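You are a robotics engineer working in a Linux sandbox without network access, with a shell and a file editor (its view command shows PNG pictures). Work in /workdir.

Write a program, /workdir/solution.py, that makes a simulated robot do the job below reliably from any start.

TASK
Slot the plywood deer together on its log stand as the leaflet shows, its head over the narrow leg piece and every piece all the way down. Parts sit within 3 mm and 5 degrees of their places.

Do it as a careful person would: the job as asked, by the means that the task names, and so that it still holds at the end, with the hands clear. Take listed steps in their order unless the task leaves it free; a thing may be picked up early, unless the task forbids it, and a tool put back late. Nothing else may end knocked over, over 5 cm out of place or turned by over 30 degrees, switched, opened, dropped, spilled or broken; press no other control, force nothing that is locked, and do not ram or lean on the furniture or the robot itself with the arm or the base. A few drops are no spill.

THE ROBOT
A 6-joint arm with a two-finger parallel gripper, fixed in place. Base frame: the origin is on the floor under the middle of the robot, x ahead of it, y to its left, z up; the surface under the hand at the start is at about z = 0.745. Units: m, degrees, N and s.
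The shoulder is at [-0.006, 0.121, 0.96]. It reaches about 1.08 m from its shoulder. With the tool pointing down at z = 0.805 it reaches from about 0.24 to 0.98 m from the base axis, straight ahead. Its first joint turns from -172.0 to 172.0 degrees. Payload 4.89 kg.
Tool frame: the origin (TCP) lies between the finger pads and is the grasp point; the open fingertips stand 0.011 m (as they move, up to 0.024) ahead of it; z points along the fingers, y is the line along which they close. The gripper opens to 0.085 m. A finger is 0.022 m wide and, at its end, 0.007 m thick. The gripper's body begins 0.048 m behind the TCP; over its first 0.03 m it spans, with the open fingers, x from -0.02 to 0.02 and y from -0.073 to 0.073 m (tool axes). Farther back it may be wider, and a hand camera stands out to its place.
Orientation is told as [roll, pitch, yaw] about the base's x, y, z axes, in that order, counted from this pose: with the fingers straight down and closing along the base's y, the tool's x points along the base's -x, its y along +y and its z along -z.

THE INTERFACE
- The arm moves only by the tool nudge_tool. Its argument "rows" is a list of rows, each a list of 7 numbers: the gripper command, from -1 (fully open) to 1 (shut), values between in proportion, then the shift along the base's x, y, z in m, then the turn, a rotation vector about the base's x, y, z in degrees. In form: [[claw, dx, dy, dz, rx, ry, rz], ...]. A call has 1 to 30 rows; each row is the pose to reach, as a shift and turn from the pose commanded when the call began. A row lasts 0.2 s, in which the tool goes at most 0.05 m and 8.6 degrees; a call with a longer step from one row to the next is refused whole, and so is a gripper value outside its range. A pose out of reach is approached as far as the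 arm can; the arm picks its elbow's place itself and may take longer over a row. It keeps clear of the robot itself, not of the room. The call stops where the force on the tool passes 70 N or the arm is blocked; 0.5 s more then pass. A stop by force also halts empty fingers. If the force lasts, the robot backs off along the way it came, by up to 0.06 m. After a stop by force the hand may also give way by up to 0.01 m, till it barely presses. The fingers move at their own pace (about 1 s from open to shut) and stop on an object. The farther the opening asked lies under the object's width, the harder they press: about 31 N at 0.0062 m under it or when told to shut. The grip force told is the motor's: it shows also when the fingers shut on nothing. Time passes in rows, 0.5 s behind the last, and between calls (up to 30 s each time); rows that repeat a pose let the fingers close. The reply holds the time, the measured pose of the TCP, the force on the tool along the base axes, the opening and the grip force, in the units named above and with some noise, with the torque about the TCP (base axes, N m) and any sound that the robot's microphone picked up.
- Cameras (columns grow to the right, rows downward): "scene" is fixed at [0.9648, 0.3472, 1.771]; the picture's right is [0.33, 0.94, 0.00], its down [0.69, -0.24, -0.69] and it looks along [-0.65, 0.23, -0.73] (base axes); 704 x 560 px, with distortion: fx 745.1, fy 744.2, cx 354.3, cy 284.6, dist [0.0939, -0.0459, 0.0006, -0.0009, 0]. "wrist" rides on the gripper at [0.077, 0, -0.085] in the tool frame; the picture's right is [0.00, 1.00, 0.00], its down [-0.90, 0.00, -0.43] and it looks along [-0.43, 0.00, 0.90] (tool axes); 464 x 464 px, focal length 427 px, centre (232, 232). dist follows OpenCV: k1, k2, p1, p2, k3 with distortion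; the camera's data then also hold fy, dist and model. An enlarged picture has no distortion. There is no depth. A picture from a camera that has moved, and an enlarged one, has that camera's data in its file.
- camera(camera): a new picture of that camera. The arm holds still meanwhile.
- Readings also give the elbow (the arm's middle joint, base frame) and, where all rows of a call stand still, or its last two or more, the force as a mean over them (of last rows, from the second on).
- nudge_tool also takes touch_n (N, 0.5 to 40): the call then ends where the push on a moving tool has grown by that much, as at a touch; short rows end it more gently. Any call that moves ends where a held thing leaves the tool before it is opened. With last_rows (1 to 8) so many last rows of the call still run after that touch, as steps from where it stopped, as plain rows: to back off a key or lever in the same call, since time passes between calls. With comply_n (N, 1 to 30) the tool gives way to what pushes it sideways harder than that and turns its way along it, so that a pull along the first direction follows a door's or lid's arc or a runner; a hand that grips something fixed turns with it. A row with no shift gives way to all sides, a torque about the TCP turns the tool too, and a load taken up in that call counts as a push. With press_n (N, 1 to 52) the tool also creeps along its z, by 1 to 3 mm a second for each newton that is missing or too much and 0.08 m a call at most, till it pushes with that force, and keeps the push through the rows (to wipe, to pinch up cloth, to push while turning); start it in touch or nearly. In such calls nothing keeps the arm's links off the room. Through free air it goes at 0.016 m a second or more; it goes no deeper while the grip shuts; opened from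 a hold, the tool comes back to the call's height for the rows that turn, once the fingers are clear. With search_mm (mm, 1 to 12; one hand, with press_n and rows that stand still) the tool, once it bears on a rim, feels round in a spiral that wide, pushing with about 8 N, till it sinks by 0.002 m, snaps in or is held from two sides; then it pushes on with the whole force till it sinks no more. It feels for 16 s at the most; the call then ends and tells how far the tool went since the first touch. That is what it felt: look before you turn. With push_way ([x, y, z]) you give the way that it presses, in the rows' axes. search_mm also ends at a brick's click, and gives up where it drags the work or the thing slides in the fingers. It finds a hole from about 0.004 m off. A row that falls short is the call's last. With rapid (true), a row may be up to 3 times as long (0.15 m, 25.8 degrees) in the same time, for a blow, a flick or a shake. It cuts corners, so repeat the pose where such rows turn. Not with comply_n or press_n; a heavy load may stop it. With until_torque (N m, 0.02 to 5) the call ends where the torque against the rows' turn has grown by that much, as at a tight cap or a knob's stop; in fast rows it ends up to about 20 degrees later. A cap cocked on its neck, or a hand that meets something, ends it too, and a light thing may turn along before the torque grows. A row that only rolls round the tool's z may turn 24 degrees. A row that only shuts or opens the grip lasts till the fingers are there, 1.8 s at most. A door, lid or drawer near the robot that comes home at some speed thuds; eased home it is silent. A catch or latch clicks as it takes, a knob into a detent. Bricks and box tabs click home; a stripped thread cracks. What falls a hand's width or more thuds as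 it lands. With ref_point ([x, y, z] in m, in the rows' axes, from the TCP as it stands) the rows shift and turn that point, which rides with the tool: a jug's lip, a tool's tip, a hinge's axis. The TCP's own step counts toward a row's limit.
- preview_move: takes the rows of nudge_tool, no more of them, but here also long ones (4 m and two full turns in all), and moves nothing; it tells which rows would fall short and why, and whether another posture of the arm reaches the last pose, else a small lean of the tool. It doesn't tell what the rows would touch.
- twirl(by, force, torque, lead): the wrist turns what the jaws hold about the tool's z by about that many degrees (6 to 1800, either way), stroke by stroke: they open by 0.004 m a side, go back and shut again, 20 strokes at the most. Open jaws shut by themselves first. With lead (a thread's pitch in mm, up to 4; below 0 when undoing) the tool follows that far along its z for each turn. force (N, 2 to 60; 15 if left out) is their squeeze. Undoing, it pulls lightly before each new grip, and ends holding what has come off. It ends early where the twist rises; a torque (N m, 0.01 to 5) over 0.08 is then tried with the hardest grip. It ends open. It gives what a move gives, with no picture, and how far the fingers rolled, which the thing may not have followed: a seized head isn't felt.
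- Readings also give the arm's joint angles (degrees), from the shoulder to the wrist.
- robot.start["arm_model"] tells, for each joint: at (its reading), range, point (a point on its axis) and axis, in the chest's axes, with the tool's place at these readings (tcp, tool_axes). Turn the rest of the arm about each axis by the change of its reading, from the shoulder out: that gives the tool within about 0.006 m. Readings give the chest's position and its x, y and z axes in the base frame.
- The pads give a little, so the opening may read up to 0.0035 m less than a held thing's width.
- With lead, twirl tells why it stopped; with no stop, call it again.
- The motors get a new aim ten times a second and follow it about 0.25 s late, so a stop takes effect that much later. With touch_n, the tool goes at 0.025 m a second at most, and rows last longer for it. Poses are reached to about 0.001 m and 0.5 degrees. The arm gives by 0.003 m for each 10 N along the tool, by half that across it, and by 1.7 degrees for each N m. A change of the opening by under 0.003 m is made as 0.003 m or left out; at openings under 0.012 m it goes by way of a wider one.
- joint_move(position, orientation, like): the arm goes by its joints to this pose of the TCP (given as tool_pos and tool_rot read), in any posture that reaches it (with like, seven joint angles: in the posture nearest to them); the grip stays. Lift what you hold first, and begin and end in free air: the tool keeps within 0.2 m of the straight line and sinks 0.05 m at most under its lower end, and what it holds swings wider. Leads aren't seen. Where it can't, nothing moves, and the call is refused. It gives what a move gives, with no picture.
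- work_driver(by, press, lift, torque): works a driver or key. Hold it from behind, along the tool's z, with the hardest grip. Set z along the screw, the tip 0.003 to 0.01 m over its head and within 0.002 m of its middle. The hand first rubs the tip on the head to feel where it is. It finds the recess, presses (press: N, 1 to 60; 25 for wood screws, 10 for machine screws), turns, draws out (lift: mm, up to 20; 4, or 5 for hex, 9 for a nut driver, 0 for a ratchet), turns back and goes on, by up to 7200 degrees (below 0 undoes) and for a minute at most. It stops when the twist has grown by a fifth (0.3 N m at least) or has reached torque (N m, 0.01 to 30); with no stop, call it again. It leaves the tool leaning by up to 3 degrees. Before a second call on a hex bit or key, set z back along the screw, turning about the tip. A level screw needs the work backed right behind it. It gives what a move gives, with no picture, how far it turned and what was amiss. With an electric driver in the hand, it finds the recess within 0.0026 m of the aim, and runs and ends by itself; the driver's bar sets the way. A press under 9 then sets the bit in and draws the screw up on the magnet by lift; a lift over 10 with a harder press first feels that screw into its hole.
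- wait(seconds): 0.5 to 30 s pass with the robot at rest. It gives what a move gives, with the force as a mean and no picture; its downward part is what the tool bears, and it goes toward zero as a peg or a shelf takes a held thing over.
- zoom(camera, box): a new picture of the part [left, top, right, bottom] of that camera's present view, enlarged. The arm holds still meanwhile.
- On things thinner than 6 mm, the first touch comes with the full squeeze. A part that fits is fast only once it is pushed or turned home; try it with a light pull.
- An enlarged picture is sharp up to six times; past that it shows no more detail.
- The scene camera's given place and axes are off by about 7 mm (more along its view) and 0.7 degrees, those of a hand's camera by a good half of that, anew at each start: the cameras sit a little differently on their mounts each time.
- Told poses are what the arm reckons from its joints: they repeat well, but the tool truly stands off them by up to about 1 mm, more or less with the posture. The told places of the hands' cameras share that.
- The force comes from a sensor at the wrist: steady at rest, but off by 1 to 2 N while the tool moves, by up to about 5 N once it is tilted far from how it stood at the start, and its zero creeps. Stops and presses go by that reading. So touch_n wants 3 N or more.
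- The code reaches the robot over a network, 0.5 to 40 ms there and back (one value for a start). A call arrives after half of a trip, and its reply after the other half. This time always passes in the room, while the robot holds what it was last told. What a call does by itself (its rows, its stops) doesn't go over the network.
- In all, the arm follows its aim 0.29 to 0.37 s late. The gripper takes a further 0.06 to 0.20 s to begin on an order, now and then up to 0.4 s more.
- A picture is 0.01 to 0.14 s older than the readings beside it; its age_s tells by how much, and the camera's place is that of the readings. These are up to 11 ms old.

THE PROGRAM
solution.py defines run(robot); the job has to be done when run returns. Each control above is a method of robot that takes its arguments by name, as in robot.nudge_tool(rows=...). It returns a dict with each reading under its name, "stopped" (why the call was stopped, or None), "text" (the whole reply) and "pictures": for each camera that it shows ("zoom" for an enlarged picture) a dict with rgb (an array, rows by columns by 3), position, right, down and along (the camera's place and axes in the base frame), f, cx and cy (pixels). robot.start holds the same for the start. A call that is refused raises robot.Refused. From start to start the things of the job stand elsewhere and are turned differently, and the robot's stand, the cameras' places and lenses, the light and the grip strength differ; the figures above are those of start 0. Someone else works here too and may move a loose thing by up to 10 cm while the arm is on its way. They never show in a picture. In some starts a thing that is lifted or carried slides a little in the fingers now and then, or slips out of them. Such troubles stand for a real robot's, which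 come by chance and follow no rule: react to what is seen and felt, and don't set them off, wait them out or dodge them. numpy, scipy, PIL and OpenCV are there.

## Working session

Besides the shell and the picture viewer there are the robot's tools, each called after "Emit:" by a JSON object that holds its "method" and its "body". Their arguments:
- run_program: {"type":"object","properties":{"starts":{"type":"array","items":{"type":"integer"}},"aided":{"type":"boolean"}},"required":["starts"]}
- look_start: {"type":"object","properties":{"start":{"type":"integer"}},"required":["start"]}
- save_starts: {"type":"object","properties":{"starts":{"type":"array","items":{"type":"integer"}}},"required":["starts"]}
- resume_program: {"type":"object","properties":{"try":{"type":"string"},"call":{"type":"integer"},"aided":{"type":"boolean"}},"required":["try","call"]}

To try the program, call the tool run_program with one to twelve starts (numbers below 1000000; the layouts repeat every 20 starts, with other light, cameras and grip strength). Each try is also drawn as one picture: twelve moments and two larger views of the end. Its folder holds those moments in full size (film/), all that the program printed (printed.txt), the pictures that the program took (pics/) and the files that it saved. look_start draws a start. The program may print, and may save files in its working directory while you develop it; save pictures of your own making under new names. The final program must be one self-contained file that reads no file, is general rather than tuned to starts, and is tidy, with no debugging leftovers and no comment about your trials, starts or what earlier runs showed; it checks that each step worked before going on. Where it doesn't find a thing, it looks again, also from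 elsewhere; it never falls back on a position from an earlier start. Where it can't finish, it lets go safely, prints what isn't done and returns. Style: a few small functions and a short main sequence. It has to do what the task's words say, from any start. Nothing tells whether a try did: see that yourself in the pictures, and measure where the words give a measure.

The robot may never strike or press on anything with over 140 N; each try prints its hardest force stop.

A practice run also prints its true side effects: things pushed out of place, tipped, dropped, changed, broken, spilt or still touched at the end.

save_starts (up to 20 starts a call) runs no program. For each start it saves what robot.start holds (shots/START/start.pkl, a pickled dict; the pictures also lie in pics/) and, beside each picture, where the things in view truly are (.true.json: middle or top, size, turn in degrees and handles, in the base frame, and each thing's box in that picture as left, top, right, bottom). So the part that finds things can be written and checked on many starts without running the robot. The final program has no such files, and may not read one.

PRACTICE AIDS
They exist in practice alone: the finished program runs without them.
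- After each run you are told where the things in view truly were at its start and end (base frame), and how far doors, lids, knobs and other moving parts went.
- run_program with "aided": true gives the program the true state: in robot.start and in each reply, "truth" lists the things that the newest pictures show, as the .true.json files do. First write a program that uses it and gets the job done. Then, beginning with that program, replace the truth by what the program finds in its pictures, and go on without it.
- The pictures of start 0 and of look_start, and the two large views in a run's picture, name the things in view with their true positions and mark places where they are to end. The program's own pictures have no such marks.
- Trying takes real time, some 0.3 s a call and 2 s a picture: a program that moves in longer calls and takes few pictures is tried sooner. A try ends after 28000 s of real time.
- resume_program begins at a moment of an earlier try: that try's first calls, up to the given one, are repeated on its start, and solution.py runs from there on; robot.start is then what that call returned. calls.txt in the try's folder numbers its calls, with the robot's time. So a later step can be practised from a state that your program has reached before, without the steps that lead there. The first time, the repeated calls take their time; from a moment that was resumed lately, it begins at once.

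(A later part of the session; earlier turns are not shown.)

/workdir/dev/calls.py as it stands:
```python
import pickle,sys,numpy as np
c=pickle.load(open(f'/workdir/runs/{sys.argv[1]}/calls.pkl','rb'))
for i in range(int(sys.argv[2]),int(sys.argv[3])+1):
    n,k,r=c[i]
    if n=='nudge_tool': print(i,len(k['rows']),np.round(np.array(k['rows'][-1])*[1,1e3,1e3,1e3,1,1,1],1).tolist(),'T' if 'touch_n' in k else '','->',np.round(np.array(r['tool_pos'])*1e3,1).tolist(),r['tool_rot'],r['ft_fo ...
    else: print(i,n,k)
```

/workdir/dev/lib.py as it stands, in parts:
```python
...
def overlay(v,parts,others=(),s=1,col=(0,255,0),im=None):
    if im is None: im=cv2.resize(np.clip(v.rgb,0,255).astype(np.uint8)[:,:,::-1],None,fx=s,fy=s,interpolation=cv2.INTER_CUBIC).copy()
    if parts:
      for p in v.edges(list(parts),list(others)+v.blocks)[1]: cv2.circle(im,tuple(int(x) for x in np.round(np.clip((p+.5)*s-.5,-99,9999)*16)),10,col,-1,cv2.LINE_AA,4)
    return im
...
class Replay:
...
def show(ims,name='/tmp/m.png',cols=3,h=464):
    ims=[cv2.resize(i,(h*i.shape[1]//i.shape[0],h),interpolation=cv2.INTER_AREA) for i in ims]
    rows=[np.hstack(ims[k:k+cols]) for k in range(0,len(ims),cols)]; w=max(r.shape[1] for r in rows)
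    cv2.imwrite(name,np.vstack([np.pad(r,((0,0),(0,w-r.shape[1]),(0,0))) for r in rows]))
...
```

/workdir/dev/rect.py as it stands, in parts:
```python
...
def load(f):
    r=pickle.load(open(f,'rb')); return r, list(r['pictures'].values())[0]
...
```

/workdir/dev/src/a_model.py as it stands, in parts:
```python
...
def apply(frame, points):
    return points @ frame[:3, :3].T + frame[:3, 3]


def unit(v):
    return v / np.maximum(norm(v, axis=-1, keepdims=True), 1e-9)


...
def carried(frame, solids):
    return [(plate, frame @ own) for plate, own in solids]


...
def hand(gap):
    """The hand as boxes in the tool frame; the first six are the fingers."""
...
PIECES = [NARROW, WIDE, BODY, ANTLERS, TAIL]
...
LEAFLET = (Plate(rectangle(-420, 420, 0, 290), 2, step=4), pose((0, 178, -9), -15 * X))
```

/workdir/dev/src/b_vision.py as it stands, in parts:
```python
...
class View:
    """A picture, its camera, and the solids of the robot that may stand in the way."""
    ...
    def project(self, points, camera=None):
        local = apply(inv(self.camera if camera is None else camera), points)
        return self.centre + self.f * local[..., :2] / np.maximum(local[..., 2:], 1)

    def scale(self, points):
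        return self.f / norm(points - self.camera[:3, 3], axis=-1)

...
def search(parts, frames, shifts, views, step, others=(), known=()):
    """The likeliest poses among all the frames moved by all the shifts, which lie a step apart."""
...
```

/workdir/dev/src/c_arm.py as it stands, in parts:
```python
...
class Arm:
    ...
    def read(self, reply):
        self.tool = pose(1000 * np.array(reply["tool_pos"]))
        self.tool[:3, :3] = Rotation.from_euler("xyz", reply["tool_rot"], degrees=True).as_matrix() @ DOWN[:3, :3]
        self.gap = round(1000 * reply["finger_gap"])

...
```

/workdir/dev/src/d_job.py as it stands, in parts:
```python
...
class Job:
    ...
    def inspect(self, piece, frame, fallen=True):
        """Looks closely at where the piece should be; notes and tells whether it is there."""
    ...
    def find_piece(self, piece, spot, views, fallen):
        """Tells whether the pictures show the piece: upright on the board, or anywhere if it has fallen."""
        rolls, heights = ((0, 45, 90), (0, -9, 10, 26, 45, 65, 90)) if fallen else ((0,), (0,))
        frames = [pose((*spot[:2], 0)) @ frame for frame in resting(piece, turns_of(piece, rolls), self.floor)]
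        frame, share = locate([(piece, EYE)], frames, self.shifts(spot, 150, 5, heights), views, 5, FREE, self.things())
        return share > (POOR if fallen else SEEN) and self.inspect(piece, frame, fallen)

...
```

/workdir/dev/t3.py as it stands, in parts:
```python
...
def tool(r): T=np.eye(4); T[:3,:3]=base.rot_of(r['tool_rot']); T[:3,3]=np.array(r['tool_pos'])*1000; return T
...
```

Emit:
{"method": "run_program", "body": {"starts": [40,41,43,44,45,48,49,52,55,56]}}

```text
start 40: the program ran to its end; ended at 623 s after 249 calls; force stops 0; side effects: none; picture: runs/023_start40/film.png
truly, at the start (base frame, m): narrow leg piece middle [0.03, 0.665, 0.793], turned 0.0 degrees; wide leg piece middle [0.37, 0.77, 0.793], turned 0.0 degrees; deer body middle [0.0, 0.77, 0.791], turned 0.0 degrees; antler piece middle [0.435, 0.665, 0.784], turned 0.0 degrees; deer tail middle [0.34, 0.645, 0.773], turned 0.0 degrees
truly, at the end (base frame, m): narrow leg piece middle [0.234, 0.73, 0.805], turned -90.0 degrees; wide leg piece middle [0.166, 0.73, 0.805], turned 90.0 degrees; deer body middle [0.215, 0.73, 0.849], turned 0.0 degrees; antler piece middle [0.148, 0.568, 0.784], turned -106.0 degrees; deer tail middle [0.34, 0.645, 0.773], turned 0.0 degrees
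narrow leg piece: drop
narrow leg piece: it slipped out of the fingers
antlers: drop
antlers: it slipped out of the fingers
antlers: there is no way to grip it
antlers: there is no way to grip it
antlers: there is no way to grip it
antlers: there is no way to grip it
antlers: there is no way to grip it
antlers: there is no way to grip it
antlers: there is no way to grip it
antlers: there is no way to grip it
antlers: there is no way to grip it
antlers: there is no way to grip it
antlers: there is no way to grip it
Not fitted: antlers, tail
cpu 135 calls 250

start 41: the program ran to its end; ended at 394 s after 182 calls; force stops 0; side effects: none; picture: runs/023_start41/film.png
truly, at the start (base frame, m): narrow leg piece middle [0.13, 0.665, 0.793], turned 0.0 degrees; wide leg piece middle [0.47, 0.77, 0.793], turned 0.0 degrees; deer body middle [0.1, 0.77, 0.791], turned 0.0 degrees; antler piece middle [0.535, 0.665, 0.784], turned 0.0 degrees; deer tail middle [0.44, 0.645, 0.773], turned 0.0 degrees; deer kit board middle [0.3, 0.695, 0.754], turned 0.0 degrees; slotted log stand middle [0.3, 0.729, 0.767], turned 0.0 degrees
truly, at the end (base frame, m): narrow leg piece middle [0.335, 0.73, 0.805], turned -90.0 degrees; wide leg piece middle [0.267, 0.73, 0.805], turned 90.0 degrees; deer body middle [0.316, 0.73, 0.849], turned 0.0 degrees; antler piece middle [0.498, 0.678, 0.784], turned -11.0 degrees; deer tail middle [0.44, 0.645, 0.773], turned 0.0 degrees
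wide leg piece: drop
antlers: drop
antlers: there is no way to grip it
antlers: there is no way to grip it
antlers: there is no way to grip it
antlers: there is no way to grip it
antlers: there is no way to grip it
antlers: there is no way to grip it
antlers: there is no way to grip it
antlers: there is no way to grip it
antlers: there is no way to grip it
antlers: there is no way to grip it
antlers: there is no way to grip it
antlers: there is no way to grip it
antlers: there is no way to grip it
antlers: there is no way to grip it
Not fitted: antlers, tail
cpu 60 calls 183

start 43: the program ran to its end; ended at 581 s after 162 calls; force stops 0; side effects: none; picture: runs/023_start43/film.png
truly, at the start (base frame, m): narrow leg piece middle [0.18, 0.665, 0.793], turned 0.0 degrees; wide leg piece middle [0.52, 0.77, 0.793], turned 0.0 degrees; deer body middle [0.15, 0.77, 0.791], turned 0.0 degrees; antler piece middle [0.585, 0.665, 0.784], turned 0.0 degrees; deer tail middle [0.49, 0.645, 0.773], turned 0.0 degrees; deer kit board middle [0.35, 0.695, 0.754], turned 0.0 degrees; slotted log stand middle [0.35, 0.729, 0.767], turned 0.0 degrees
truly, at the end (base frame, m): wide leg piece middle [0.454, 0.791, 0.782], turned 42.0 degrees; deer body middle [0.15, 0.77, 0.791], turned 0.0 degrees; antler piece middle [0.585, 0.665, 0.784], turned 0.0 degrees; deer tail middle [0.49, 0.645, 0.773], turned 0.0 degrees
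wide leg piece: drop
the wide leg piece is nowhere in sight
Not fitted: wide leg piece, body, antlers, tail
cpu 279 calls 163

start 44: the program ran to its end; ended at 630 s after 155 calls; force stops 0; side effects: none; picture: runs/023_start44/film.png
truly, at the start (base frame, m): narrow leg piece middle [0.03, 0.615, 0.793], turned 0.0 degrees; wide leg piece middle [0.37, 0.72, 0.793], turned 0.0 degrees; deer body middle [0.0, 0.72, 0.791], turned 0.0 degrees; antler piece middle [0.435, 0.615, 0.784], turned 0.0 degrees; deer tail middle [0.34, 0.595, 0.773], turned 0.0 degrees
truly, at the end (base frame, m): narrow leg piece middle [0.037, 0.573, 0.763], turned 1.0 degrees; wide leg piece middle [0.37, 0.72, 0.793], turned 0.0 degrees; deer body middle [0.0, 0.72, 0.791], turned 0.0 degrees; antler piece middle [0.435, 0.615, 0.784], turned 0.0 degrees; deer tail middle [0.34, 0.595, 0.773], turned 0.0 degrees
narrow leg piece: it slipped out of the fingers
the narrow leg piece is nowhere in sight
Not fitted: narrow leg piece, wide leg piece, body, antlers, tail
cpu 351 calls 156

start 45: the program ran to its end; ended at 523 s after 234 calls; force stops 0; side effects: none; picture: runs/023_start45/film.png
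truly, at the start (base frame, m): narrow leg piece middle [0.13, 0.665, 0.793], turned 0.0 degrees; wide leg piece middle [0.47, 0.77, 0.793], turned 0.0 degrees; deer body middle [0.1, 0.77, 0.791], turned 0.0 degrees; antler piece middle [0.535, 0.665, 0.784], turned 0.0 degrees; deer tail middle [0.44, 0.645, 0.773], turned 0.0 degrees; deer kit board middle [0.3, 0.695, 0.754], turned 0.0 degrees; slotted log stand middle [0.3, 0.729, 0.767], turned 0.0 degrees
truly, at the end (base frame, m): narrow leg piece middle [0.334, 0.73, 0.805], turned -90.0 degrees; wide leg piece middle [0.266, 0.73, 0.805], turned -90.0 degrees; deer body middle [0.314, 0.73, 0.849], turned 0.0 degrees; antler piece middle [0.357, 0.73, 0.895], turned -90.0 degrees; deer tail middle [0.248, 0.73, 0.845], turned -90.0 degrees; slotted log stand middle [0.3, 0.729, 0.767], turned 0.0 degrees; deer kit board middle [0.3, 0.695, 0.754], turned 0.0 degrees; deer leaflet middle [0.369, 0.991, 0.878], turned 1.0 degrees
narrow leg piece: drop
wide leg piece: drop
body: drop
cpu 73 calls 235

start 48: the program ran to its end; ended at 784 s after 306 calls; force stops 0; side effects: none; picture: runs/023_start48/film.png
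truly, at the start (base frame, m): narrow leg piece middle [0.13, 0.615, 0.793], turned 0.0 degrees; wide leg piece middle [0.47, 0.72, 0.793], turned 0.0 degrees; deer body middle [0.1, 0.72, 0.791], turned 0.0 degrees; antler piece middle [0.535, 0.615, 0.784], turned 0.0 degrees; deer tail middle [0.44, 0.595, 0.773], turned 0.0 degrees
truly, at the end (base frame, m): narrow leg piece middle [0.334, 0.68, 0.805], turned -90.0 degrees; wide leg piece middle [0.266, 0.68, 0.805], turned -90.0 degrees; deer body middle [0.315, 0.68, 0.849], turned 0.0 degrees; antler piece middle [0.357, 0.68, 0.895], turned -90.0 degrees; deer tail middle [0.275, 0.662, 0.799], turned -105.0 degrees
narrow leg piece: drop
body: drop
body: it slipped out of the fingers
tail: drop
tail: there is no way to grip it
tail: there is no way to grip it
tail: there is no way to grip it
tail: there is no way to grip it
tail: there is no way to grip it
tail: there is no way to grip it
tail: there is no way to grip it
tail: there is no way to grip it
tail: there is no way to grip it
Not fitted: tail
cpu 209 calls 307

start 49: the program ran to its end; ended at 607 s after 182 calls; force stops 0; side effects: none; picture: runs/023_start49/film.png
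truly, at the start (base frame, m): narrow leg piece middle [0.23, 0.615, 0.793], turned 0.0 degrees; wide leg piece middle [0.57, 0.72, 0.793], turned 0.0 degrees; deer body middle [0.2, 0.72, 0.791], turned 0.0 degrees; antler piece middle [0.635, 0.615, 0.784], turned 0.0 degrees; deer tail middle [0.54, 0.595, 0.773], turned 0.0 degrees
truly, at the end (base frame, m): narrow leg piece middle [0.434, 0.679, 0.805], turned 90.0 degrees; wide leg piece middle [0.512, 0.666, 0.782], turned -46.0 degrees; deer body middle [0.2, 0.72, 0.791], turned 0.0 degrees; antler piece middle [0.635, 0.615, 0.784], turned 0.0 degrees; deer tail middle [0.54, 0.595, 0.773], turned 0.0 degrees; slotted log stand middle [0.399, 0.679, 0.767], turned 0.0 degrees; deer kit board middle [0.4, 0.645, 0.754], turned 0.0 degrees
narrow leg piece: drop
wide leg piece: drop
the wide leg piece is nowhere in sight
Not fitted: wide leg piece, body, antlers, tail
cpu 277 calls 183

start 52: the program ran to its end; ended at 236 s after 113 calls; force stops 0; side effects: none; picture: runs/023_start52/film.png
truly, at the start (base frame, m): narrow leg piece middle [0.13, 0.615, 0.793], turned 0.0 degrees; wide leg piece middle [0.47, 0.72, 0.793], turned 0.0 degrees; deer body middle [0.1, 0.72, 0.791], turned 0.0 degrees; antler piece middle [0.535, 0.615, 0.784], turned 0.0 degrees; deer tail middle [0.44, 0.595, 0.773], turned 0.0 degrees; slotted log stand middle [0.3, 0.679, 0.767], turned 0.0 degrees; deer kit board middle [0.3, 0.645, 0.754], turned 0.0 degrees; deer leaflet middle [0.23, 0.937, 0.878], turned 0.0 degrees
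truly, at the end (base frame, m): narrow leg piece middle [0.54, 0.468, 0.818], turned 44.0 degrees; wide leg piece middle [0.47, 0.72, 0.793], turned 0.0 degrees; antler piece middle [0.535, 0.615, 0.784], turned 0.0 degrees; deer tail middle [0.44, 0.595, 0.773], turned 0.0 degrees; slotted log stand middle [0.511, 0.423, 0.763], turned -32.0 degrees; deer kit board middle [0.3, 0.645, 0.754], turned 0.0 degrees
narrow leg piece: drop
the stand is nowhere in sight
Not fitted: narrow leg piece, wide leg piece, body, antlers, tail
cpu 21 calls 114

start 55: the program ran to its end; ended at 859 s after 419 calls; force stops 0; side effects: none; picture: runs/023_start55/film.png
truly, at the start (base frame, m): narrow leg piece middle [0.13, 0.715, 0.793], turned 0.0 degrees; wide leg piece middle [0.47, 0.82, 0.793], turned 0.0 degrees; deer body middle [0.1, 0.82, 0.791], turned 0.0 degrees; antler piece middle [0.535, 0.715, 0.784], turned 0.0 degrees; deer tail middle [0.44, 0.695, 0.773], turned 0.0 degrees
truly, at the end (base frame, m): narrow leg piece middle [0.323, 0.778, 0.805], turned 90.0 degrees; wide leg piece middle [0.255, 0.778, 0.805], turned 90.0 degrees; deer body middle [0.304, 0.778, 0.849], turned 0.0 degrees; antler piece middle [0.428, 0.779, 0.757], turned 97.0 degrees; deer tail middle [0.44, 0.695, 0.773], turned 0.0 degrees; slotted log stand middle [0.289, 0.778, 0.767], turned 0.0 degrees; deer kit board middle [0.3, 0.745, 0.754], turned 0.0 degrees; deer leaflet middle [0.336, 1.037, 0.878], turned -2.0 degrees
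wide leg piece: drop
body: drop
antlers: drop
antlers: the fingers met something
antlers: the fingers met something
antlers: the fingers met something
antlers: the fingers met something
antlers: the fingers met something
antlers: the fingers met something
antlers: the fingers met something
antlers: the fingers met something
antlers: the fingers met something
antlers: the fingers met something
antlers: the fingers met something
antlers: the fingers met something
antlers: the fingers met something
Not fitted: antlers, tail
cpu 92 calls 420

start 56: the program ran to its end; ended at 472 s after 211 calls; force stops 0; side effects: none; picture: runs/023_start56/film.png
truly, at the start (base frame, m): narrow leg piece middle [0.23, 0.615, 0.793], turned 0.0 degrees; wide leg piece middle [0.57, 0.72, 0.793], turned 0.0 degrees; deer body middle [0.2, 0.72, 0.791], turned 0.0 degrees; antler piece middle [0.635, 0.615, 0.784], turned 0.0 degrees; deer tail middle [0.54, 0.595, 0.773], turned 0.0 degrees; slotted log stand middle [0.4, 0.679, 0.767], turned 0.0 degrees; deer kit board middle [0.4, 0.645, 0.754], turned 0.0 degrees
truly, at the end (base frame, m): narrow leg piece middle [0.434, 0.68, 0.805], turned 90.0 degrees; wide leg piece middle [0.366, 0.68, 0.805], turned 90.0 degrees; deer body middle [0.415, 0.68, 0.849], turned 0.0 degrees; antler piece middle [0.457, 0.68, 0.895], turned 90.0 degrees; deer tail middle [0.475, 0.602, 0.766], turned -175.0 degrees
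body: drop
antlers: drop
tail: drop
tail: there is no way to grip it
tail: there is no way to grip it
tail: there is no way to grip it
tail: there is no way to grip it
tail: there is no way to grip it
tail: there is no way to grip it
tail: there is no way to grip it
tail: there is no way to grip it
tail: there is no way to grip it
tail: there is no way to grip it
tail: there is no way to grip it
tail: there is no way to grip it
Not fitted: tail
cpu 91 calls 212
```

```bash
cd /workdir; awk '/DROP/{f=1} f' runs/023_start52/log.txt | cut -c1-120 | head -42
```

```text
  DROP narrow leg piece (334.2 680.7 869.8 127.7 -126.6 0.0)
[56] TROUBLE drop
[58] find_again narrow leg piece
[58] watch_deer
    fit logx1 v2 0.49 (299.7 680.4 753.7 0 0 0.5) d(-0.2 0 0.1 0 0 0.0)
[62] inspect narrow leg piece
    fit narrowx1 v2 0.83 (333.5 680.8 769.2 4.2 -3.4 90.2) d(0.1 0.2 3.6 0.5 -4.9 -0.2)
[66] pick narrow leg piece
    grip [0] 6 (334 675.7 828.2 -125.3 124.7 5.8)
    fit narrowx1 v1 0.75 (333.9 680.3 769.2 4.3 -3.4 90.3) d(0.4 -0.5 0 0 0.1 0.1)
[73] put narrow leg piece
[74] measure_hold
    fit logx1 v1 0.17 (299.8 679.1 753.7 0 0 0.8) d(0.1 -1.2 0 0 0 0.3)
[75] find_stand
    fit logx1 v1 0.22 (348.6 725.2 753.5 0 0 -20.4) d(0.6 1.1 0 0 0 -4.4)*
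    fit logx1 v1 0.30 (122.4 610.8 753.4 0 0 150.2) d(-0.4 0 -0.1 0 0 -1.8)*
    fit logx1 v1 0.92 (549 746.7 753.5 0 0 162.6) d(-1.1 -0.2 0 0 0 10.6)
    fit logx1 v1 0.11 (559 759.1 754 0 0 -17.5) d(-0.1 0.4 0.5 0 0 -0.1)*
    fit logx1 v1 0.37 (321.7 596.1 753.5 0 0 132.0) d(0.4 4.4 -0.1 0 0 -4.0)*
    fit logx1 v1 0.35 (47.1 699.1 753.5 0 0 157.4) d(-0.7 1.8 -0.1 0 0 -2.6)*
    fit logx1 v1 0.34 (46.9 496.2 753.6 0 0 158.6) d(-0.1 0.8 0.1 0 0 -1.4)*
    fit logx1 v1 0.55 (233.5 740.6 753.5 0 0 -9.7) d(0.5 -0.3 0 0 0 -1.7)*
    fit logx1 v1 0.20 (222.7 755.1 755.8 0 0 167.8) d(1.2 -2.3 2.2 0 0 -2.5)*
    fit logx1 v1 0.24 (230.2 492.9 753.7 0 0 140.7) d(-1 -0.6 0.1 0 0 -3.3)*
    fit logx1 v1 0.24 (452.7 757.9 753.6 0 0 -24.8) d(-0.6 0.7 0 0 0 -0.8)
    fit logx1 v1 0.61 (271.6 650.2 753.5 0 0 134.3) d(-1.3 2.9 0 0 0 6.3)*
    fit logx1 v1 0.10 (259.5 655.2 754.2 0 0 134.0) d(-0.7 0.8 0.7 0 0 -0.3)
    fit logx1 v1 0.32 (539 584 753.5 0 0 -96.4) d(1 0.1 0 0 0 -0.4)*
    fit logx1 v1 0.21 (475.2 592 753.6 0 0 55.6) d(-0.7 -0.7 0 0 0 -0.4)*
[107] TROUBLE the stand is nowhere in sight
{'zoomscene': 1.7, 'nudge_tool': 347.4, 'zoomwrist': 53.8}
```

View /workdir/runs/023_start52/film.png

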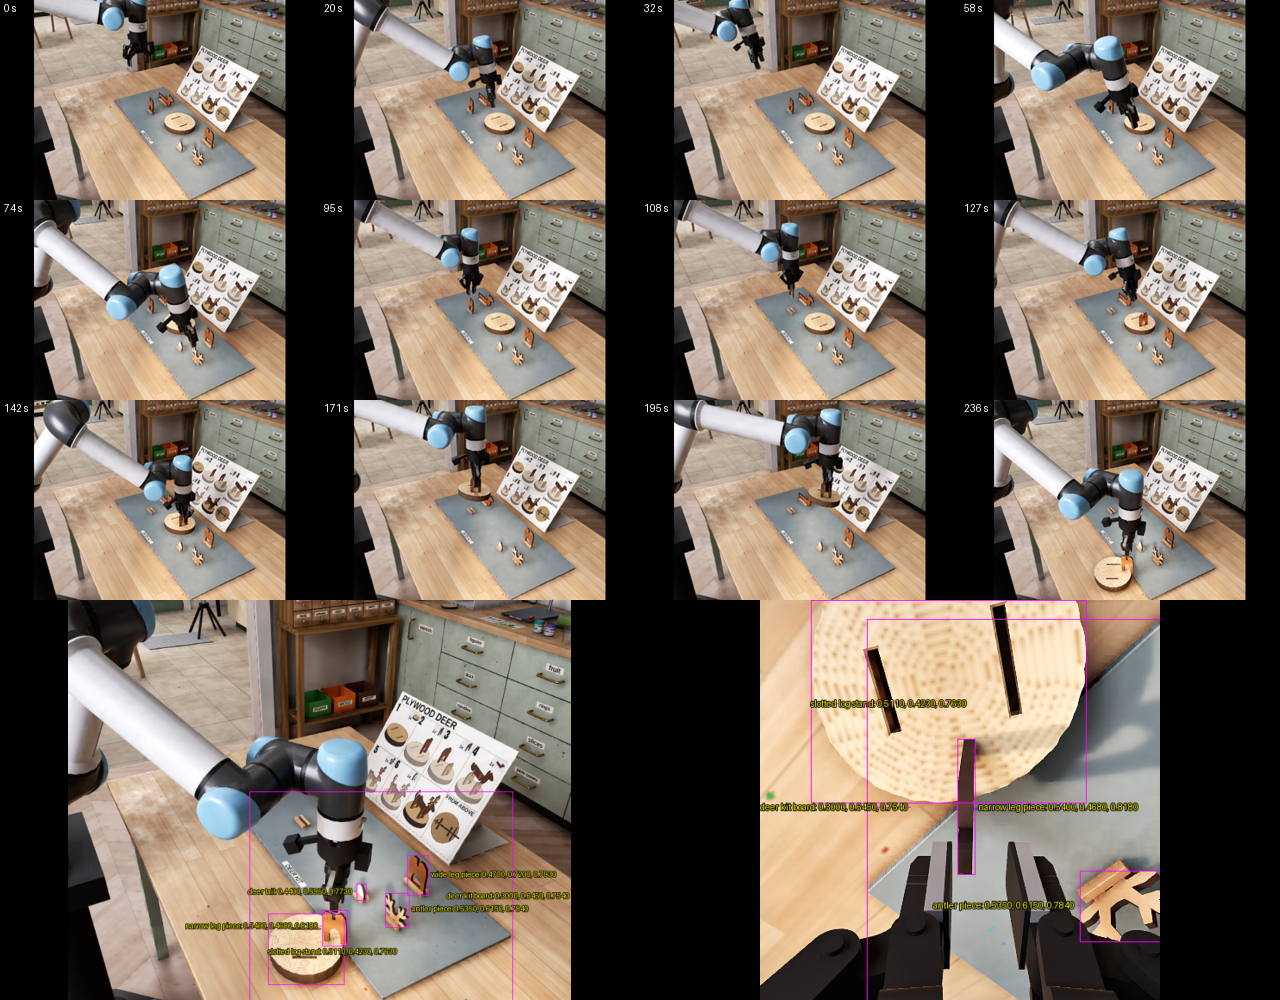

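```bash
cd /workdir && for s in 43 44 49; do echo == $s; awk '/TROUBLE/{n++} n>='$([ $s = 49 ] && echo 2 || echo 1) runs/023_start$s/log.txt | cut -c1-110 | head -12; done; for s in 40 41 48 56; do echo == $s; grep -B3 -m1 "TROUBLE there is no way" runs/023_start$s/log.txt | cut -c1-110; done; echo == 55;  grep -B7 -m1 "TROUBLE the fingers met" runs/023_start55/log.txt | cut -c1-110
```

```text
== 43
[74] TROUBLE drop
[76] find_again wide leg piece
[76] watch_deer
    fit narrowx2 v2 0.75 (350.7 729.6 753.3 0 0 -0.4) d(1 5.3 0 0 0 -11.9)*
[80] survey
[84] find_piece wide leg piece
    fit wide lx1 v2 0.22 (267.6 883.9 768.4 47.9 -3.4 -9.6) d(-1.6 2.9 0.7 3 0.6 -0.5)
[88] find_piece wide leg piece
    fit wide lx1 v2 0.35 (140.2 770.4 764 46 3.4 0.9) d(0.3 0.6 -3.2 1 3.4 -0.4)*
[88] inspect wide leg piece
    fit wide lx1 v2 0.50 (93.9 764.9 766.4 29.1 97.8 37.8) d(0.8 -1.5 1.2 0.2 -1.9 -3.3)*
[96] find_piece wide leg piece
== 44
[55] TROUBLE it slipped out of the fingers
[57] find_again narrow leg piece
[57] survey
[61] find_piece narrow leg piece
    fit narrowx1 v2 0.55 (18.7 639.9 845.3 2.7 -0.6 128.9) d(-1.6 0.8 0.7 0.5 -2.2 -1.1)*
[61] inspect narrow leg piece
    fit narrowx1 v2 0.31 (51.6 663.4 899 32.6 -100.3 -37.6) d(0 2.2 0 3.1 0.1 1.1)*
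[69] find_piece narrow leg piece
    fit narrowx1 v2 0.53 (-26.8 703.9 796.5 0 4.8 71.1) d(-1.7 1.2 -3.1 2.6 3.7 1.2)*
[69] inspect narrow leg piece
    fit narrowx1 v2 0.52 (-3.9 669.9 846.9 11.5 -145.1 -40.0) d(-0.4 -0.6 -1 -0.6 0.3 -0.9)*
[78] find_piece narrow leg piece
== 49
[94] TROUBLE drop
[96] find_again wide leg piece
[96] watch_deer
    fit narrowx2 v2 0.73 (399.2 678.7 754.2 0 0 0.1) d(-0.1 -0.1 0 0 0 0.0)
[100] survey
[104] find_piece wide leg piece
    fit wide lx1 v2 0.18 (419.8 794.5 843.3 -0.8 -3.3 89.5) d(2.2 -1.5 -1.1 -2.6 -1.6 -0.5)*
[108] find_piece wide leg piece
    fit wide lx1 v2 0.28 (241.6 744.8 821.5 -1.7 0.3 39.6) d(-2.7 2.1 2.1 -1.4 0.9 -0.4)*
[108] inspect wide leg piece
    fit wide lx1 v2 0.35 (236.5 758.9 861.8 16.6 132.3 41.1) d(-1 -2.1 -2.9 -3.1 2.4 3.6)*
[116] find_piece wide leg piece
== 40
[225] inspect antlers
    fit antlerx1 v2 0.79 (-4.6 797.5 721.4 33.3 -14.4 -4.2) d(-0.1 1.9 0.1 3.4 0.2 -0.7)*
[229] pick antlers
[229] TROUBLE there is no way to grip it
== 41
[155] inspect antlers
    fit antlerx1 v2 0.90 (53.9 774.3 756.7 20.4 118.1 36.9) d(4 -0.3 2.2 -2.4 2.5 4.1)*
[159] pick antlers
[159] TROUBLE there is no way to grip it
== 48
[285] inspect tail
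    fit tailx1 v2 0.95 (82.4 723.9 755.7 23.6 89.4 24.9) d(7.4 0.3 0.4 -0.3 1.9 0.8)*
[289] pick tail
[289] TROUBLE there is no way to grip it
== 56
[186] inspect tail
    fit tailx1 v2 1.00 (208.6 730.2 746.4 28.1 -63.7 -17.4) d(-13.6 0.9 -4.7 1 -5.3 -0.9)*
[190] pick tail
[190] TROUBLE there is no way to grip it
== 55
[158] find_piece antlers
    fit antlerx1 v2 0.47 (457.5 783 756.1 73.3 -64.2 -64.3) d(2.6 -1.1 -0.8 0.6 -3 -0.6)
[158] inspect antlers
    fit antlerx1 v2 0.71 (457.2 782.4 757.5 72.7 -64.2 -64.1) d(0.5 1.4 0.4 -0.4 0 0.4)
[164] pick antlers
    grip [42] 68 (435.3 779.7 771.3 -179.5 -11 -0.4)
    fit antlerx1 v1 0.83 (457 782.4 757.4 72.5 -64 -64.2) d(-0.2 -0.1 0.1 -0.1 0.3 0)
[172] TROUBLE the fingers met something
```

```bash
cd /workdir/dev && cat >> lib.py <<'E'
BYNAME={p.name:p for p in PIECES}
def states(run): return pickle.load(open(f'/workdir/runs/{run}/states.pkl','rb'))
def job_at(c,st):
    i,name,args,d=st
    j=Job(Replay(c)); j.mount,j.stand,j.board,j.floor=d['mount'],d['stand'],d['board'],d['floor']
    j.loose={BYNAME[k]:f for k,f in d['loose'].items()}; j.fitted={BYNAME[k]:f for k,f in d['fitted'].items()}; j.held=[(BYNAME[k],f) for k,f in d['held'].items()]
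    first=[s for s in states(c[0][1]['run']) if s[1]=='pick'][0][3]['loose']
    j.fixtures=carried(j.board,[LEAFLET])+[(BYNAME[k].holder,f) for k,f in first.items()]
    k=i-1
    while 'tool_pos' not in c[k][2]: k-=1
    j.arm.read(c[k][2]); j.arm.commanded=j.arm.tool
    return j
def view_at(c,i,j):
    k=i
    while 'tool_pos' not in c[k][2]: k-=1
    a=Arm.__new__(Arm); a.read(c[k][2])
    v=View(c[i][2]['pictures']['zoom'],carried(a.tool,hand(a.gap)[:6])); v.camera=v.camera@j.mount; return v
def zooms(c,i,n): 
    "indices of n zooms before (n<0) or from (n>0) call i"
    z=[k for k in range(len(c)) if c[k][0]=='zoom']
    return [k for k in z if k<i][n:] if n<0 else [k for k in z if k>=i][:n]
_calls=calls
def calls(run):
    c=_calls(run); c[0][1]['run']=run; return c
E
cat > /tmp/a.py <<'E'
exec(open('/workdir/dev/lib.py').read())
import re
cases=[];ims=[]
for s in (40,41,43,44,45,48,49,55,56):
    run=f'023_start{s}'; c=calls(run); log=open(f'/workdir/runs/{run}/log.txt').read()
    firsts=[int(m) for m in re.findall(r'\] survey\n\[(\d+)\] find_piece',log)][1:]
    for st in states(run):
        if st[1]=='find_piece' and st[0] in firsts:
            j=job_at(c,st); vs=[view_at(c,k,j) for k in zooms(c,st[0],-2)]
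            res=re.search(r'\[%d\] find_piece.*\n(.*)\n(?:\[\d+\] inspect.*\n(.*))?'%st[0],log)
            print(len(cases),s,st[0],st[2][0][:6],st[2][1].round(),res[1][16:52],'|',(res[2] or '')[16:60])
            cases.append((s,st[0]))
            im=overlay(vs[0],[]); cv2.putText(im,str(len(cases)-1),(5,30),0,1,(0,0,255),2); ims.append(im)
pickle.dump(cases,open('/tmp/cases.pkl','wb'))
show(ims,cols=6,h=300)
E
python /tmp/a.py
```

```text
0 40 65 narrow [112. 700. 774.]  v2 0.66 (86.1 690.3 753.8 -0.2 -0.3 |  v2 0.74 (86.2 689.6 754.7 -0.2 -0.5 154.7) 
1 40 88 narrow [ 86. 689. 774.]  v2 0.65 (86.1 689.3 754.2 -0.4 -0.3 |  v2 0.74 (86.1 689 754.7 -0.2 -0.5 155.1) d(
2 40 169 antler [410. 677. 774.]  v2 0.47 (424.8 677.9 766 6.3 133.8  |  v2 0.73 (424.7 677.3 767.4 6.7 134.4 113.8)
3 40 221 antler [237. 731. 774.]  v2 0.24 (336.7 891.6 740.6 45.9 5.9 | 
4 41 151 antler [500. 681. 774.]  v2 0.12 (468.1 801.3 848.4 0.5 0.1  | 
5 43 84 wide l [384. 750. 774.]  v2 0.22 (267.6 883.9 768.4 47.9 -3. | 
6 44 61 narrow [ 53. 627. 775.]  v2 0.55 (18.7 639.9 845.3 2.7 -0.6  |  v2 0.31 (51.6 663.4 899 32.6 -100.3 -37.6) 
7 45 103 wide l [396. 762. 774.]  v2 0.78 (441 726.7 755.7 80.9 -46.8 |  v2 0.84 (441.2 726.5 756.5 80.8 -47.2 -47.3
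8 45 169 body [ 99. 770. 774.] 2 0.82 (82.1 770.2 752.7 -0.2 0 0.1) | 2 0.91 (82.8 769.9 753.6 -0.3 0 -0.1) d(0.7 
9 48 61 narrow [133. 617. 774.]  v2 0.88 (131.7 614.7 753.6 -0.1 0.2 |  v2 0.96 (131.1 614.8 753.9 0 0.1 179.9) d(0
10 48 143 body [314. 680. 774.] 2 0.76 (302.4 650 782.9 90.1 -2 -1.9 | 2 0.82 (302.6 650.5 782.8 90.3 -2 -1.9) d(1.
11 48 185 body [-11. 599. 774.] 2 0.72 (-4.9 579.2 756.7 63.8 77.1 7 | 2 0.84 (-5.1 579.1 756.7 63.7 77 77.3) d(0 0
12 48 277 tail [268. 674. 774.] 2 0.30 (215.7 817.9 769.6 49.8 5.6 7 | 2 0.47 (247.8 819.6 776.5 35 -61.8 -19.4) d(
13 49 104 wide l [448. 702. 774.]  v2 0.18 (419.8 794.5 843.3 -0.8 -3. | 
14 55 80 wide l [469. 820. 774.]  v2 0.75 (470.8 820.4 753.6 0.1 -0.2 |  v2 0.87 (471.2 820 754.7 0.2 -0.1 0.0) d(0.
15 55 158 antler [357. 780. 774.]  v2 0.47 (457.5 783 756.1 73.3 -64.2 |  v2 0.71 (457.2 782.4 757.5 72.7 -64.2 -64.1
16 56 177 tail [513. 610. 774.] 2 0.47 (539.4 663.3 800.3 -5.9 -1.8  | 2 0.48 (538 695.9 786.9 21.3 87.3 21.0) d(3.
```

View /tmp/m.png

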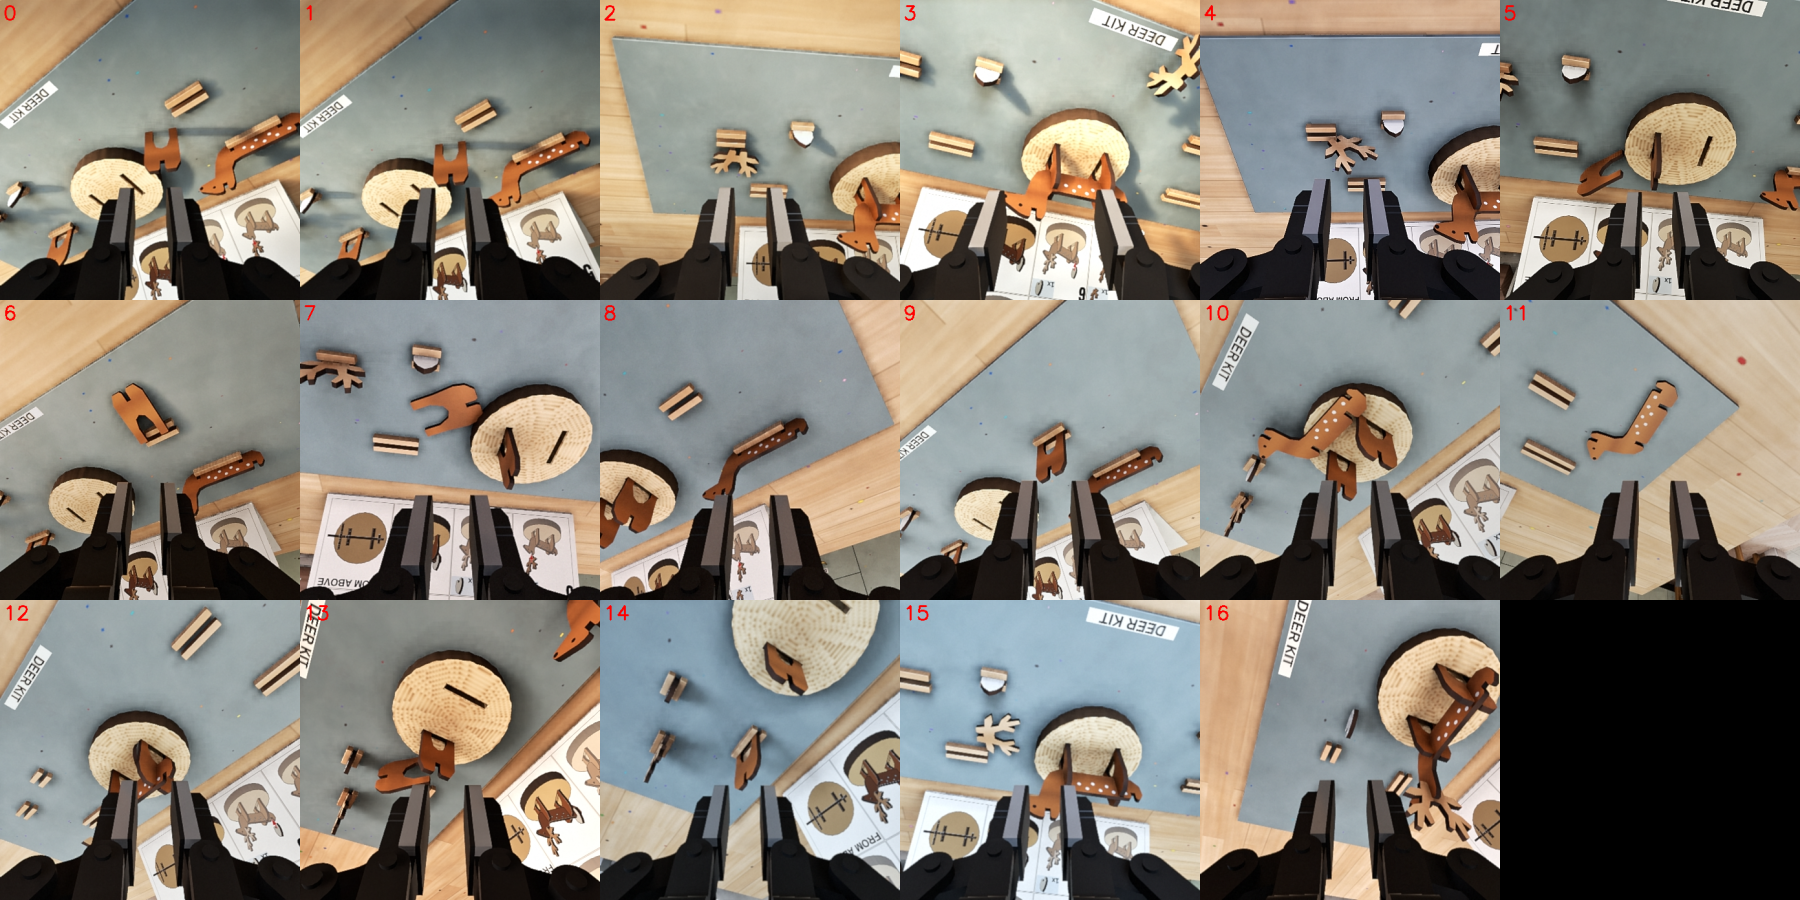

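```bash
cd /workdir && python dev/calls.py 023_start55 166 173 | cut -c1-170; awk '/^\[169\]/{f=1} f' runs/023_start40/log.txt | cut -c1-110 | head -32 | grep -v "x[345]"; awk '/^\[143\]/{f=1} f' runs/023_start48/log.txt | cut -c1-110 | head -40 | grep "grip\|TROU\|STOP\|pick\|put\|fit body"
```

```text
166 3 [-0.9, 0.0, 1.2, 0.0, -0.2, -0.1, 1.7]  -> [434.4, 779.2, 871.4] [-0.2, 0.2, -173.1] [0.2, -0.2, 0.0] 82.1  []
167 4 [-0.9, 0.2, 0.1, -60.0, -0.0, -0.0, 0.0]  -> [435.4, 779.5, 811.4] [-0.2, 0.2, -173.1] [-0.2, 0.1, 0.6] 82.1  []
168 zoom {'camera': 'wrist', 'box': [82, 137, 371, 426]}
169 2 [-0.9, 0.0, 0.0, -7.9, -0.1, 0.3, 0.0]  -> [435.2, 779.4, 803.4] [-0.2, 0.2, -173.1] [-0.2, -0.2, 0.4] 82.1  []
170 14 [-0.9, -0.0, 0.1, -32.0, -0.0, 0.1, 0.0] T -> [436.1, 779.7, 793.1] [-0.3, -0.6, -173.1] [-0.1, -0.1, 0.6] 82.1 stopped in row 8: th []
171 10 [-0.9, -0.9, -0.0, -21.7, -0.1, -0.6, 0.1] T -> [436.1, 779.5, 792.7] [-0.1, -0.7, -173.2] [0.4, 0.0, 0.9] 82.1 stopped in row 4: th []
172 6 [-1.0, 0.0, 0.0, 0.0, 0.0, -0.0, 0.0]  -> [435.2, 779.8, 793.2] [0.0, -0.5, -172.7] [1.6, 0.1, 2.5] 84.8  []
173 7 [-1.0, -0.2, 0.3, 55.3, -0.1, -0.1, 0.4]  -> [435.1, 779.9, 847.9] [0.1, 0.0, -172.7] [-0.5, 0.0, 0.3] 84.8  []
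[169] find_piece antlers
    fit antlerx1 v2 0.47 (424.8 677.9 766 6.3 133.8 114.1) d(-3.5 -1.4 6.4 9 4.2 -0.8)*
[169] inspect antlers
    fit antlerx1 v2 0.73 (424.7 677.3 767.4 6.7 134.4 113.8) d(4.6 10.9 1.5 19.5 -6.7 -10.7)*
[173] pick antlers
    grip [27] 72 (429.3 722.6 772.8 128.5 116.2 -10.6)
    fit antlerx1 v1 0.76 (425.3 677 767.7 6.8 134.8 113.4) d(0.5 -0.3 0.1 -0.3 0.1 0.0)
[183] put antlers
[188] measure_hold
    fit antlerx1 v1 0.88 (-102.1 673.9 779.6 88.9 11.4 9.2) d(0.3 0.3 -0.4 -1.6 0.5 0.2)
    fit antlerx1 v1 0.89 (-102.1 673.7 779.7 88.5 11.4 9.2) d(4.6 0 -1.7 0 -8.6 0)*
[194] find_again antlers
[194] inspect antlers
    fit antlerx1 v2 0.86 (-101.9 674.1 757.4 89.7 10.2 10.9) d(1.3 6.6 0.9 13 -1.6 -7.2)*
[199] pick antlers
    grip [15] 72 (-91.1 628.4 773.6 -113.8 89.5 46.9)
    fit antlerx1 v1 0.90 (-102.2 674.3 757.7 89.7 10.2 10.7) d(-0.4 0.2 0.3 -0.1 0.1 -0.1)
[207] put antlers
  STOP 209 stopped in row 10: the held thing left the tool; the commanded pose is now the measured on
[210] TROUBLE it slipped out of the fingers
[212] find_again antlers
[212] watch_deer
[217] survey
[221] find_piece antlers
    fit antlerx1 v2 0.24 (336.7 891.6 740.6 45.9 5.9 2.4) d(-0.6 1.5 -11.3 1 6.2 0)*
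[225] find_piece antlers
    fit antlerx1 v2 0.35 (-10.9 783.6 747.3 42.4 -2.5 -1.1) d(-0.9 -2 1.7 -2.6 -2.7 -0.1)*
[225] inspect antlers
    fit antlerx1 v2 0.79 (-4.6 797.5 721.4 33.3 -14.4 -4.2) d(-0.1 1.9 0.1 3.4 0.2 -0.7)*
[229] pick antlers
[229] TROUBLE there is no way to grip it
    fit bodyx1 v2 0.76 (302.4 650 782.9 90.1 -2 -1.9) d(2.7 0 -2.8 0.1 -2.5 0.1)
    fit bodyx1 v2 0.82 (302.6 650.5 782.8 90.3 -2 -1.9) d(1.5 -8.8 0 -14.2 -2.4 -3.5)*
[147] pick body
    grip [22] 51 (369.1 579.8 800.8 -91.6 -95.6 -48.1)
    fit bodyx1 v1 0.85 (302.1 651 783.1 90.6 -1.6 -2.0) d(-0.4 0.5 0.1 0.2 0.3 0.1)
[156] put body
    fit bodyx1 v1 0.87 (-8.3 585.5 774.7 0.2 -0.3 96.8) d(0.9 -0.3 -0.1 -0.3 0 0.3)
    fit bodyx1 v1 0.86 (-8.4 585.5 774.8 0 -0.6 96.9) d(0.4 0 -0.3 -0.1 -0.3 0)
    fit bodyx1 v2 0.86 (-8.5 585.2 753.8 0.1 0 97.0) d(-0.3 0.3 -0.1 0.1 0 0.3)
[170] pick body
    grip [0] 6 (-9.9 597 792 134.8 -119.3 -0.1)
    fit bodyx1 v1 0.75 (-8.6 585.1 753.8 0 -0.1 97.0) d(-0.2 -0.1 0 0.1 -0.1 0)
[178] put body
  STOP 178 stopped in row 6: the held thing left the tool; the commanded pose is now the measured one
[179] TROUBLE it slipped out of the fingers
    fit bodyx1 v2 0.72 (-4.9 579.2 756.7 63.8 77.1 77.2) d(1.3 -0.2 0.5 0 0.8 0)
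    fit bodyx1 v2 0.84 (-5.1 579.1 756.7 63.7 77 77.3) d(0 0 -0.3 -0.2 0 0.1)
[189] pick body
    grip [22] 51 (48.3 660 775.3 17 -124.3 8.8)
    fit bodyx1 v1 0.84 (-5.5 578.9 757.4 63.8 77.6 76.9) d(-0.5 -0.1 0.2 -0.4 0.5 0.1)
[198] put body
    fit bodyx1 v1 0.86 (-7.7 585.6 776.6 0 -0.4 96.9) d(0.1 -0.4 -0.7 0 -0.1 0)
    fit bodyx1 v1 0.87 (-7.8 585.7 776.7 -0.2 -0.7 96.9) d(6.2 0 1.6 0 -18.3 0)*
    fit bodyx1 v2 0.87 (-8.2 585.3 753.7 0.1 0 96.9) d(-0.2 0 -0.2 0 -0.1 0.2)
[212] pick body
    grip [0] 6 (-9.6 597.2 791.9 -134.6 119.4 0.1)
    fit bodyx1 v1 0.77 (-8.2 585.4 753.7 0 -0.1 96.9) d(-0.1 0.1 0 0.1 -0.1 0.0)
[220] put body
```

```bash
cd /workdir && python - <<'E'
import cv2,numpy as np,glob,pickle
fs=sorted(glob.glob('runs/023_start55/film/*.png'),key=lambda f:f); print(fs[5:])
a=cv2.imread('runs/023_start55/film.png')[600:,:640]
p=sorted(glob.glob('runs/023_start55/pics/*'));p=[x for x in p if x.endswith('png')]
c=pickle.load(open('runs/023_start55/calls.pkl','rb'))
k=2+sum(c[i][0]=='zoom' for i in range(168))
b=cv2.imread(p[k]); cv2.imwrite('/tmp/m.png',np.hstack([cv2.resize(a,(742,464)),cv2.resize(b,(464,464))]))
print(c[170][2]['text'][-330:]); print(c[170][2]['text'][:260]); print(c[172][2]['text'][:260])
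E
```

```text
['runs/023_start55/film/05_188s.png', 'runs/023_start55/film/06_241s.png', 'runs/023_start55/film/07_352s.png', 'runs/023_start55/film/08_437s.png', 'runs/023_start55/film/09_568s.png', 'runs/023_start55/film/10_782s.png', 'runs/023_start55/film/11_859s.png']
2, 0.3161, 1.1491]
joints allow a turn about the tool's z of: [300.0, -40.0]
chest position: [0.0001, 0.0002, 0.9601]
chest axes: [[1.0, 0.0, 0.0], [0.0, 1.0, 0.0], [0.0, 0.0, 1.0]]
stopped in row 8: the force on the tool changed by as much as was asked; the commanded pose now lies on the row's line, as far along as the tool got
time: 365.7
tool_pos: [0.4361, 0.7797, 0.7931]
tool_rot: [-0.3, -0.6, -173.1]
ft_force: [-0.1, -0.1, 0.6]
wrist_torque: [0.01, -0.01, -0.01]
finger_gap: 0.0821
grip_force: 0.0
joint angles: [55.2, 63.6, 0.0, 43.3, 106.7, 89.4, -131.7]
elbow: [0.272, 0.3161, 1.
time: 368.9
tool_pos: [0.4352, 0.7798, 0.7932]
tool_rot: [0.0, -0.5, -172.7]
ft_force: [1.6, 0.1, 2.5]
mean force: [1.53, 0.0, 2.0]
wrist_torque: [0.01, 0.23, -0.03]
finger_gap: 0.0848
grip_force: 0.1
joint angles: [55.3, 63.6, 0.0, 43.1, 106.4, 89.6, -132.0]
```

View /tmp/m.png

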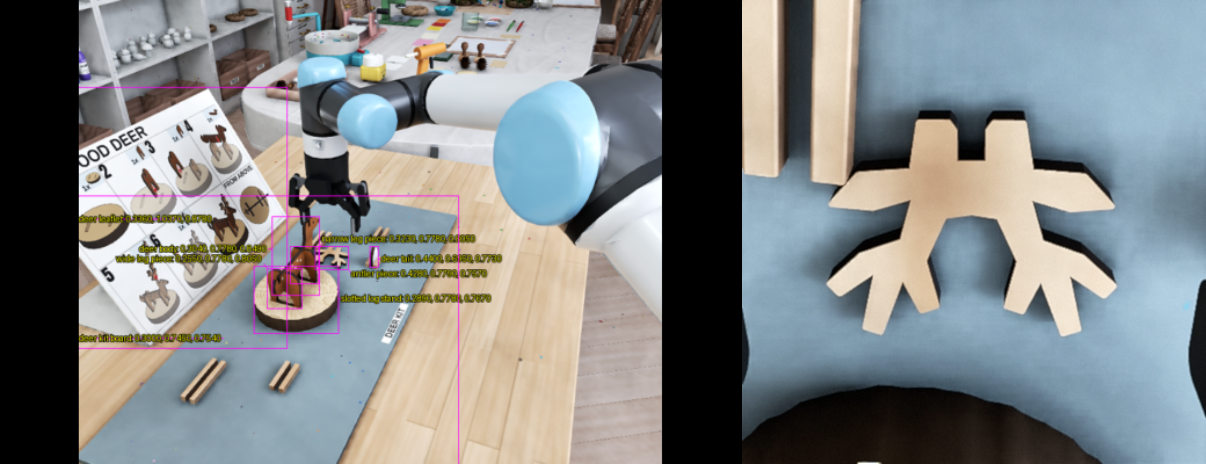

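```bash
cd /workdir/dev && grep "x4 v\|x[45] v2" ../runs/023_start55/log.txt | cut -c1-70 | sed -n '1,4p;$p'; python calls.py 023_start55 380 419 | grep " T " | cut -c1-110; cat > /tmp/a.py <<'E'
exec(open('/workdir/dev/lib.py').read())
ims=[]
for s in range(20):
    r=pickle.load(open(f'/workdir/shots/{s}/start.pkl','rb')); a=Arm.__new__(Arm); a.read(r)
    p=r['pictures']['scene']; v=View(p); px=v.project(apply(a.tool,np.array([[0,0,-80.]])))[0]; d=unit(a.tool[:3,3]-v.camera[:3,3])
    if 70<px[0]<630 and 70<px[1]<490: print(s,px,a.tool[:3,:3].T@d,v.scale(a.tool[:3,3]))
E
python /tmp/a.py
```

```text
    fit bodyx4 v2 0.66 (299.1 778.8 754 0 0 0.2) d(-0.1 0 -0.2 0 0 0)
    fit bodyx4 v2 0.70 (299.3 778.8 754.1 0 0 0.3) d(0.3 0.1 0.1 0 0 0
    fit bodyx4 v2 0.70 (299.3 778.8 754.1 0 0 0.3) d(0.3 0.1 0.1 0 0 0
393 14 [-0.9, -0.2, 0.2, -31.7, -0.1, 0.1, 0.0] T -> [435.0, 780.5, 775.5] [-0.7, 0.2, -173.0] [0.3, -0.9, 1.7
394 3 [-0.9, -0.3, -0.7, -4.1, -0.5, 0.2, -0.1] T -> [435.0, 780.9, 774.6] [-0.7, 0.1, -173.0] [0.5, 0.6, 6.8]
395 2 [-0.9, -0.1, -0.3, -1.0, -0.2, 0.0, -0.0] T -> [435.0, 781.2, 774.1] [-0.9, 0.1, -173.0] [0.2, 0.8, 8.2]
396 2 [-0.9, -0.1, -0.4, -0.8, -0.2, 0.0, -0.0] T -> [435.0, 780.9, 774.2] [-0.8, 0.1, -173.0] [-0.5, 1.2, 8.7
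413 14 [-0.9, 0.0, 0.1, -31.9, 0.0, -0.1, 0.1] T -> [435.3, 781.4, 775.3] [-0.6, 0.2, -172.8] [-0.5, -1.9, 2.3
414 3 [-0.9, -0.2, -1.5, -3.6, -0.5, 0.2, -0.2] T -> [435.2, 780.3, 774.6] [-0.6, 0.0, -173.2] [-0.9, 0.2, 6.8
415 2 [-0.9, -0.0, -0.1, -0.9, -0.2, -0.0, 0.1] T -> [435.1, 781.2, 774.1] [-0.7, 0.0, -173.2] [-2.0, 0.4, 8.1
416 2 [-0.9, -0.0, -0.4, -0.7, -0.2, -0.0, 0.1] T -> [435.2, 780.6, 774.7] [-0.5, 0.0, -173.1] [-0.4, 0.8, 7.8
417 2 [-0.9, -0.0, -0.2, -0.9, -0.1, -0.0, 0.0] T -> [435.2, 780.8, 774.3] [-0.5, 0.1, -173.1] [-0.6, 1.6, 9.7
0 [135.81 282.47] [ 0.67 -0.04  0.74] 0.8051767060222682
3 [147.28 107.53] [0.82 0.18 0.53] 0.6332314431327268
4 [441.81 119.56] [-0.79  0.46  0.4 ] 0.8630631787791347
5 [91.39 86.74] [0.86 0.05 0.5 ] 0.8222945685081191
8 [269.19 197.29] [0.7  0.28 0.65] 1.0449098167753612
10 [ 99.59 424.25] [0.55 0.18 0.81] 1.2301571308690167
14 [245.1  197.72] [0.72 0.52 0.45] 0.7011589272075788
18 [ 73.97 408.54] [0.6  0.16 0.78] 1.3230987014953295
```

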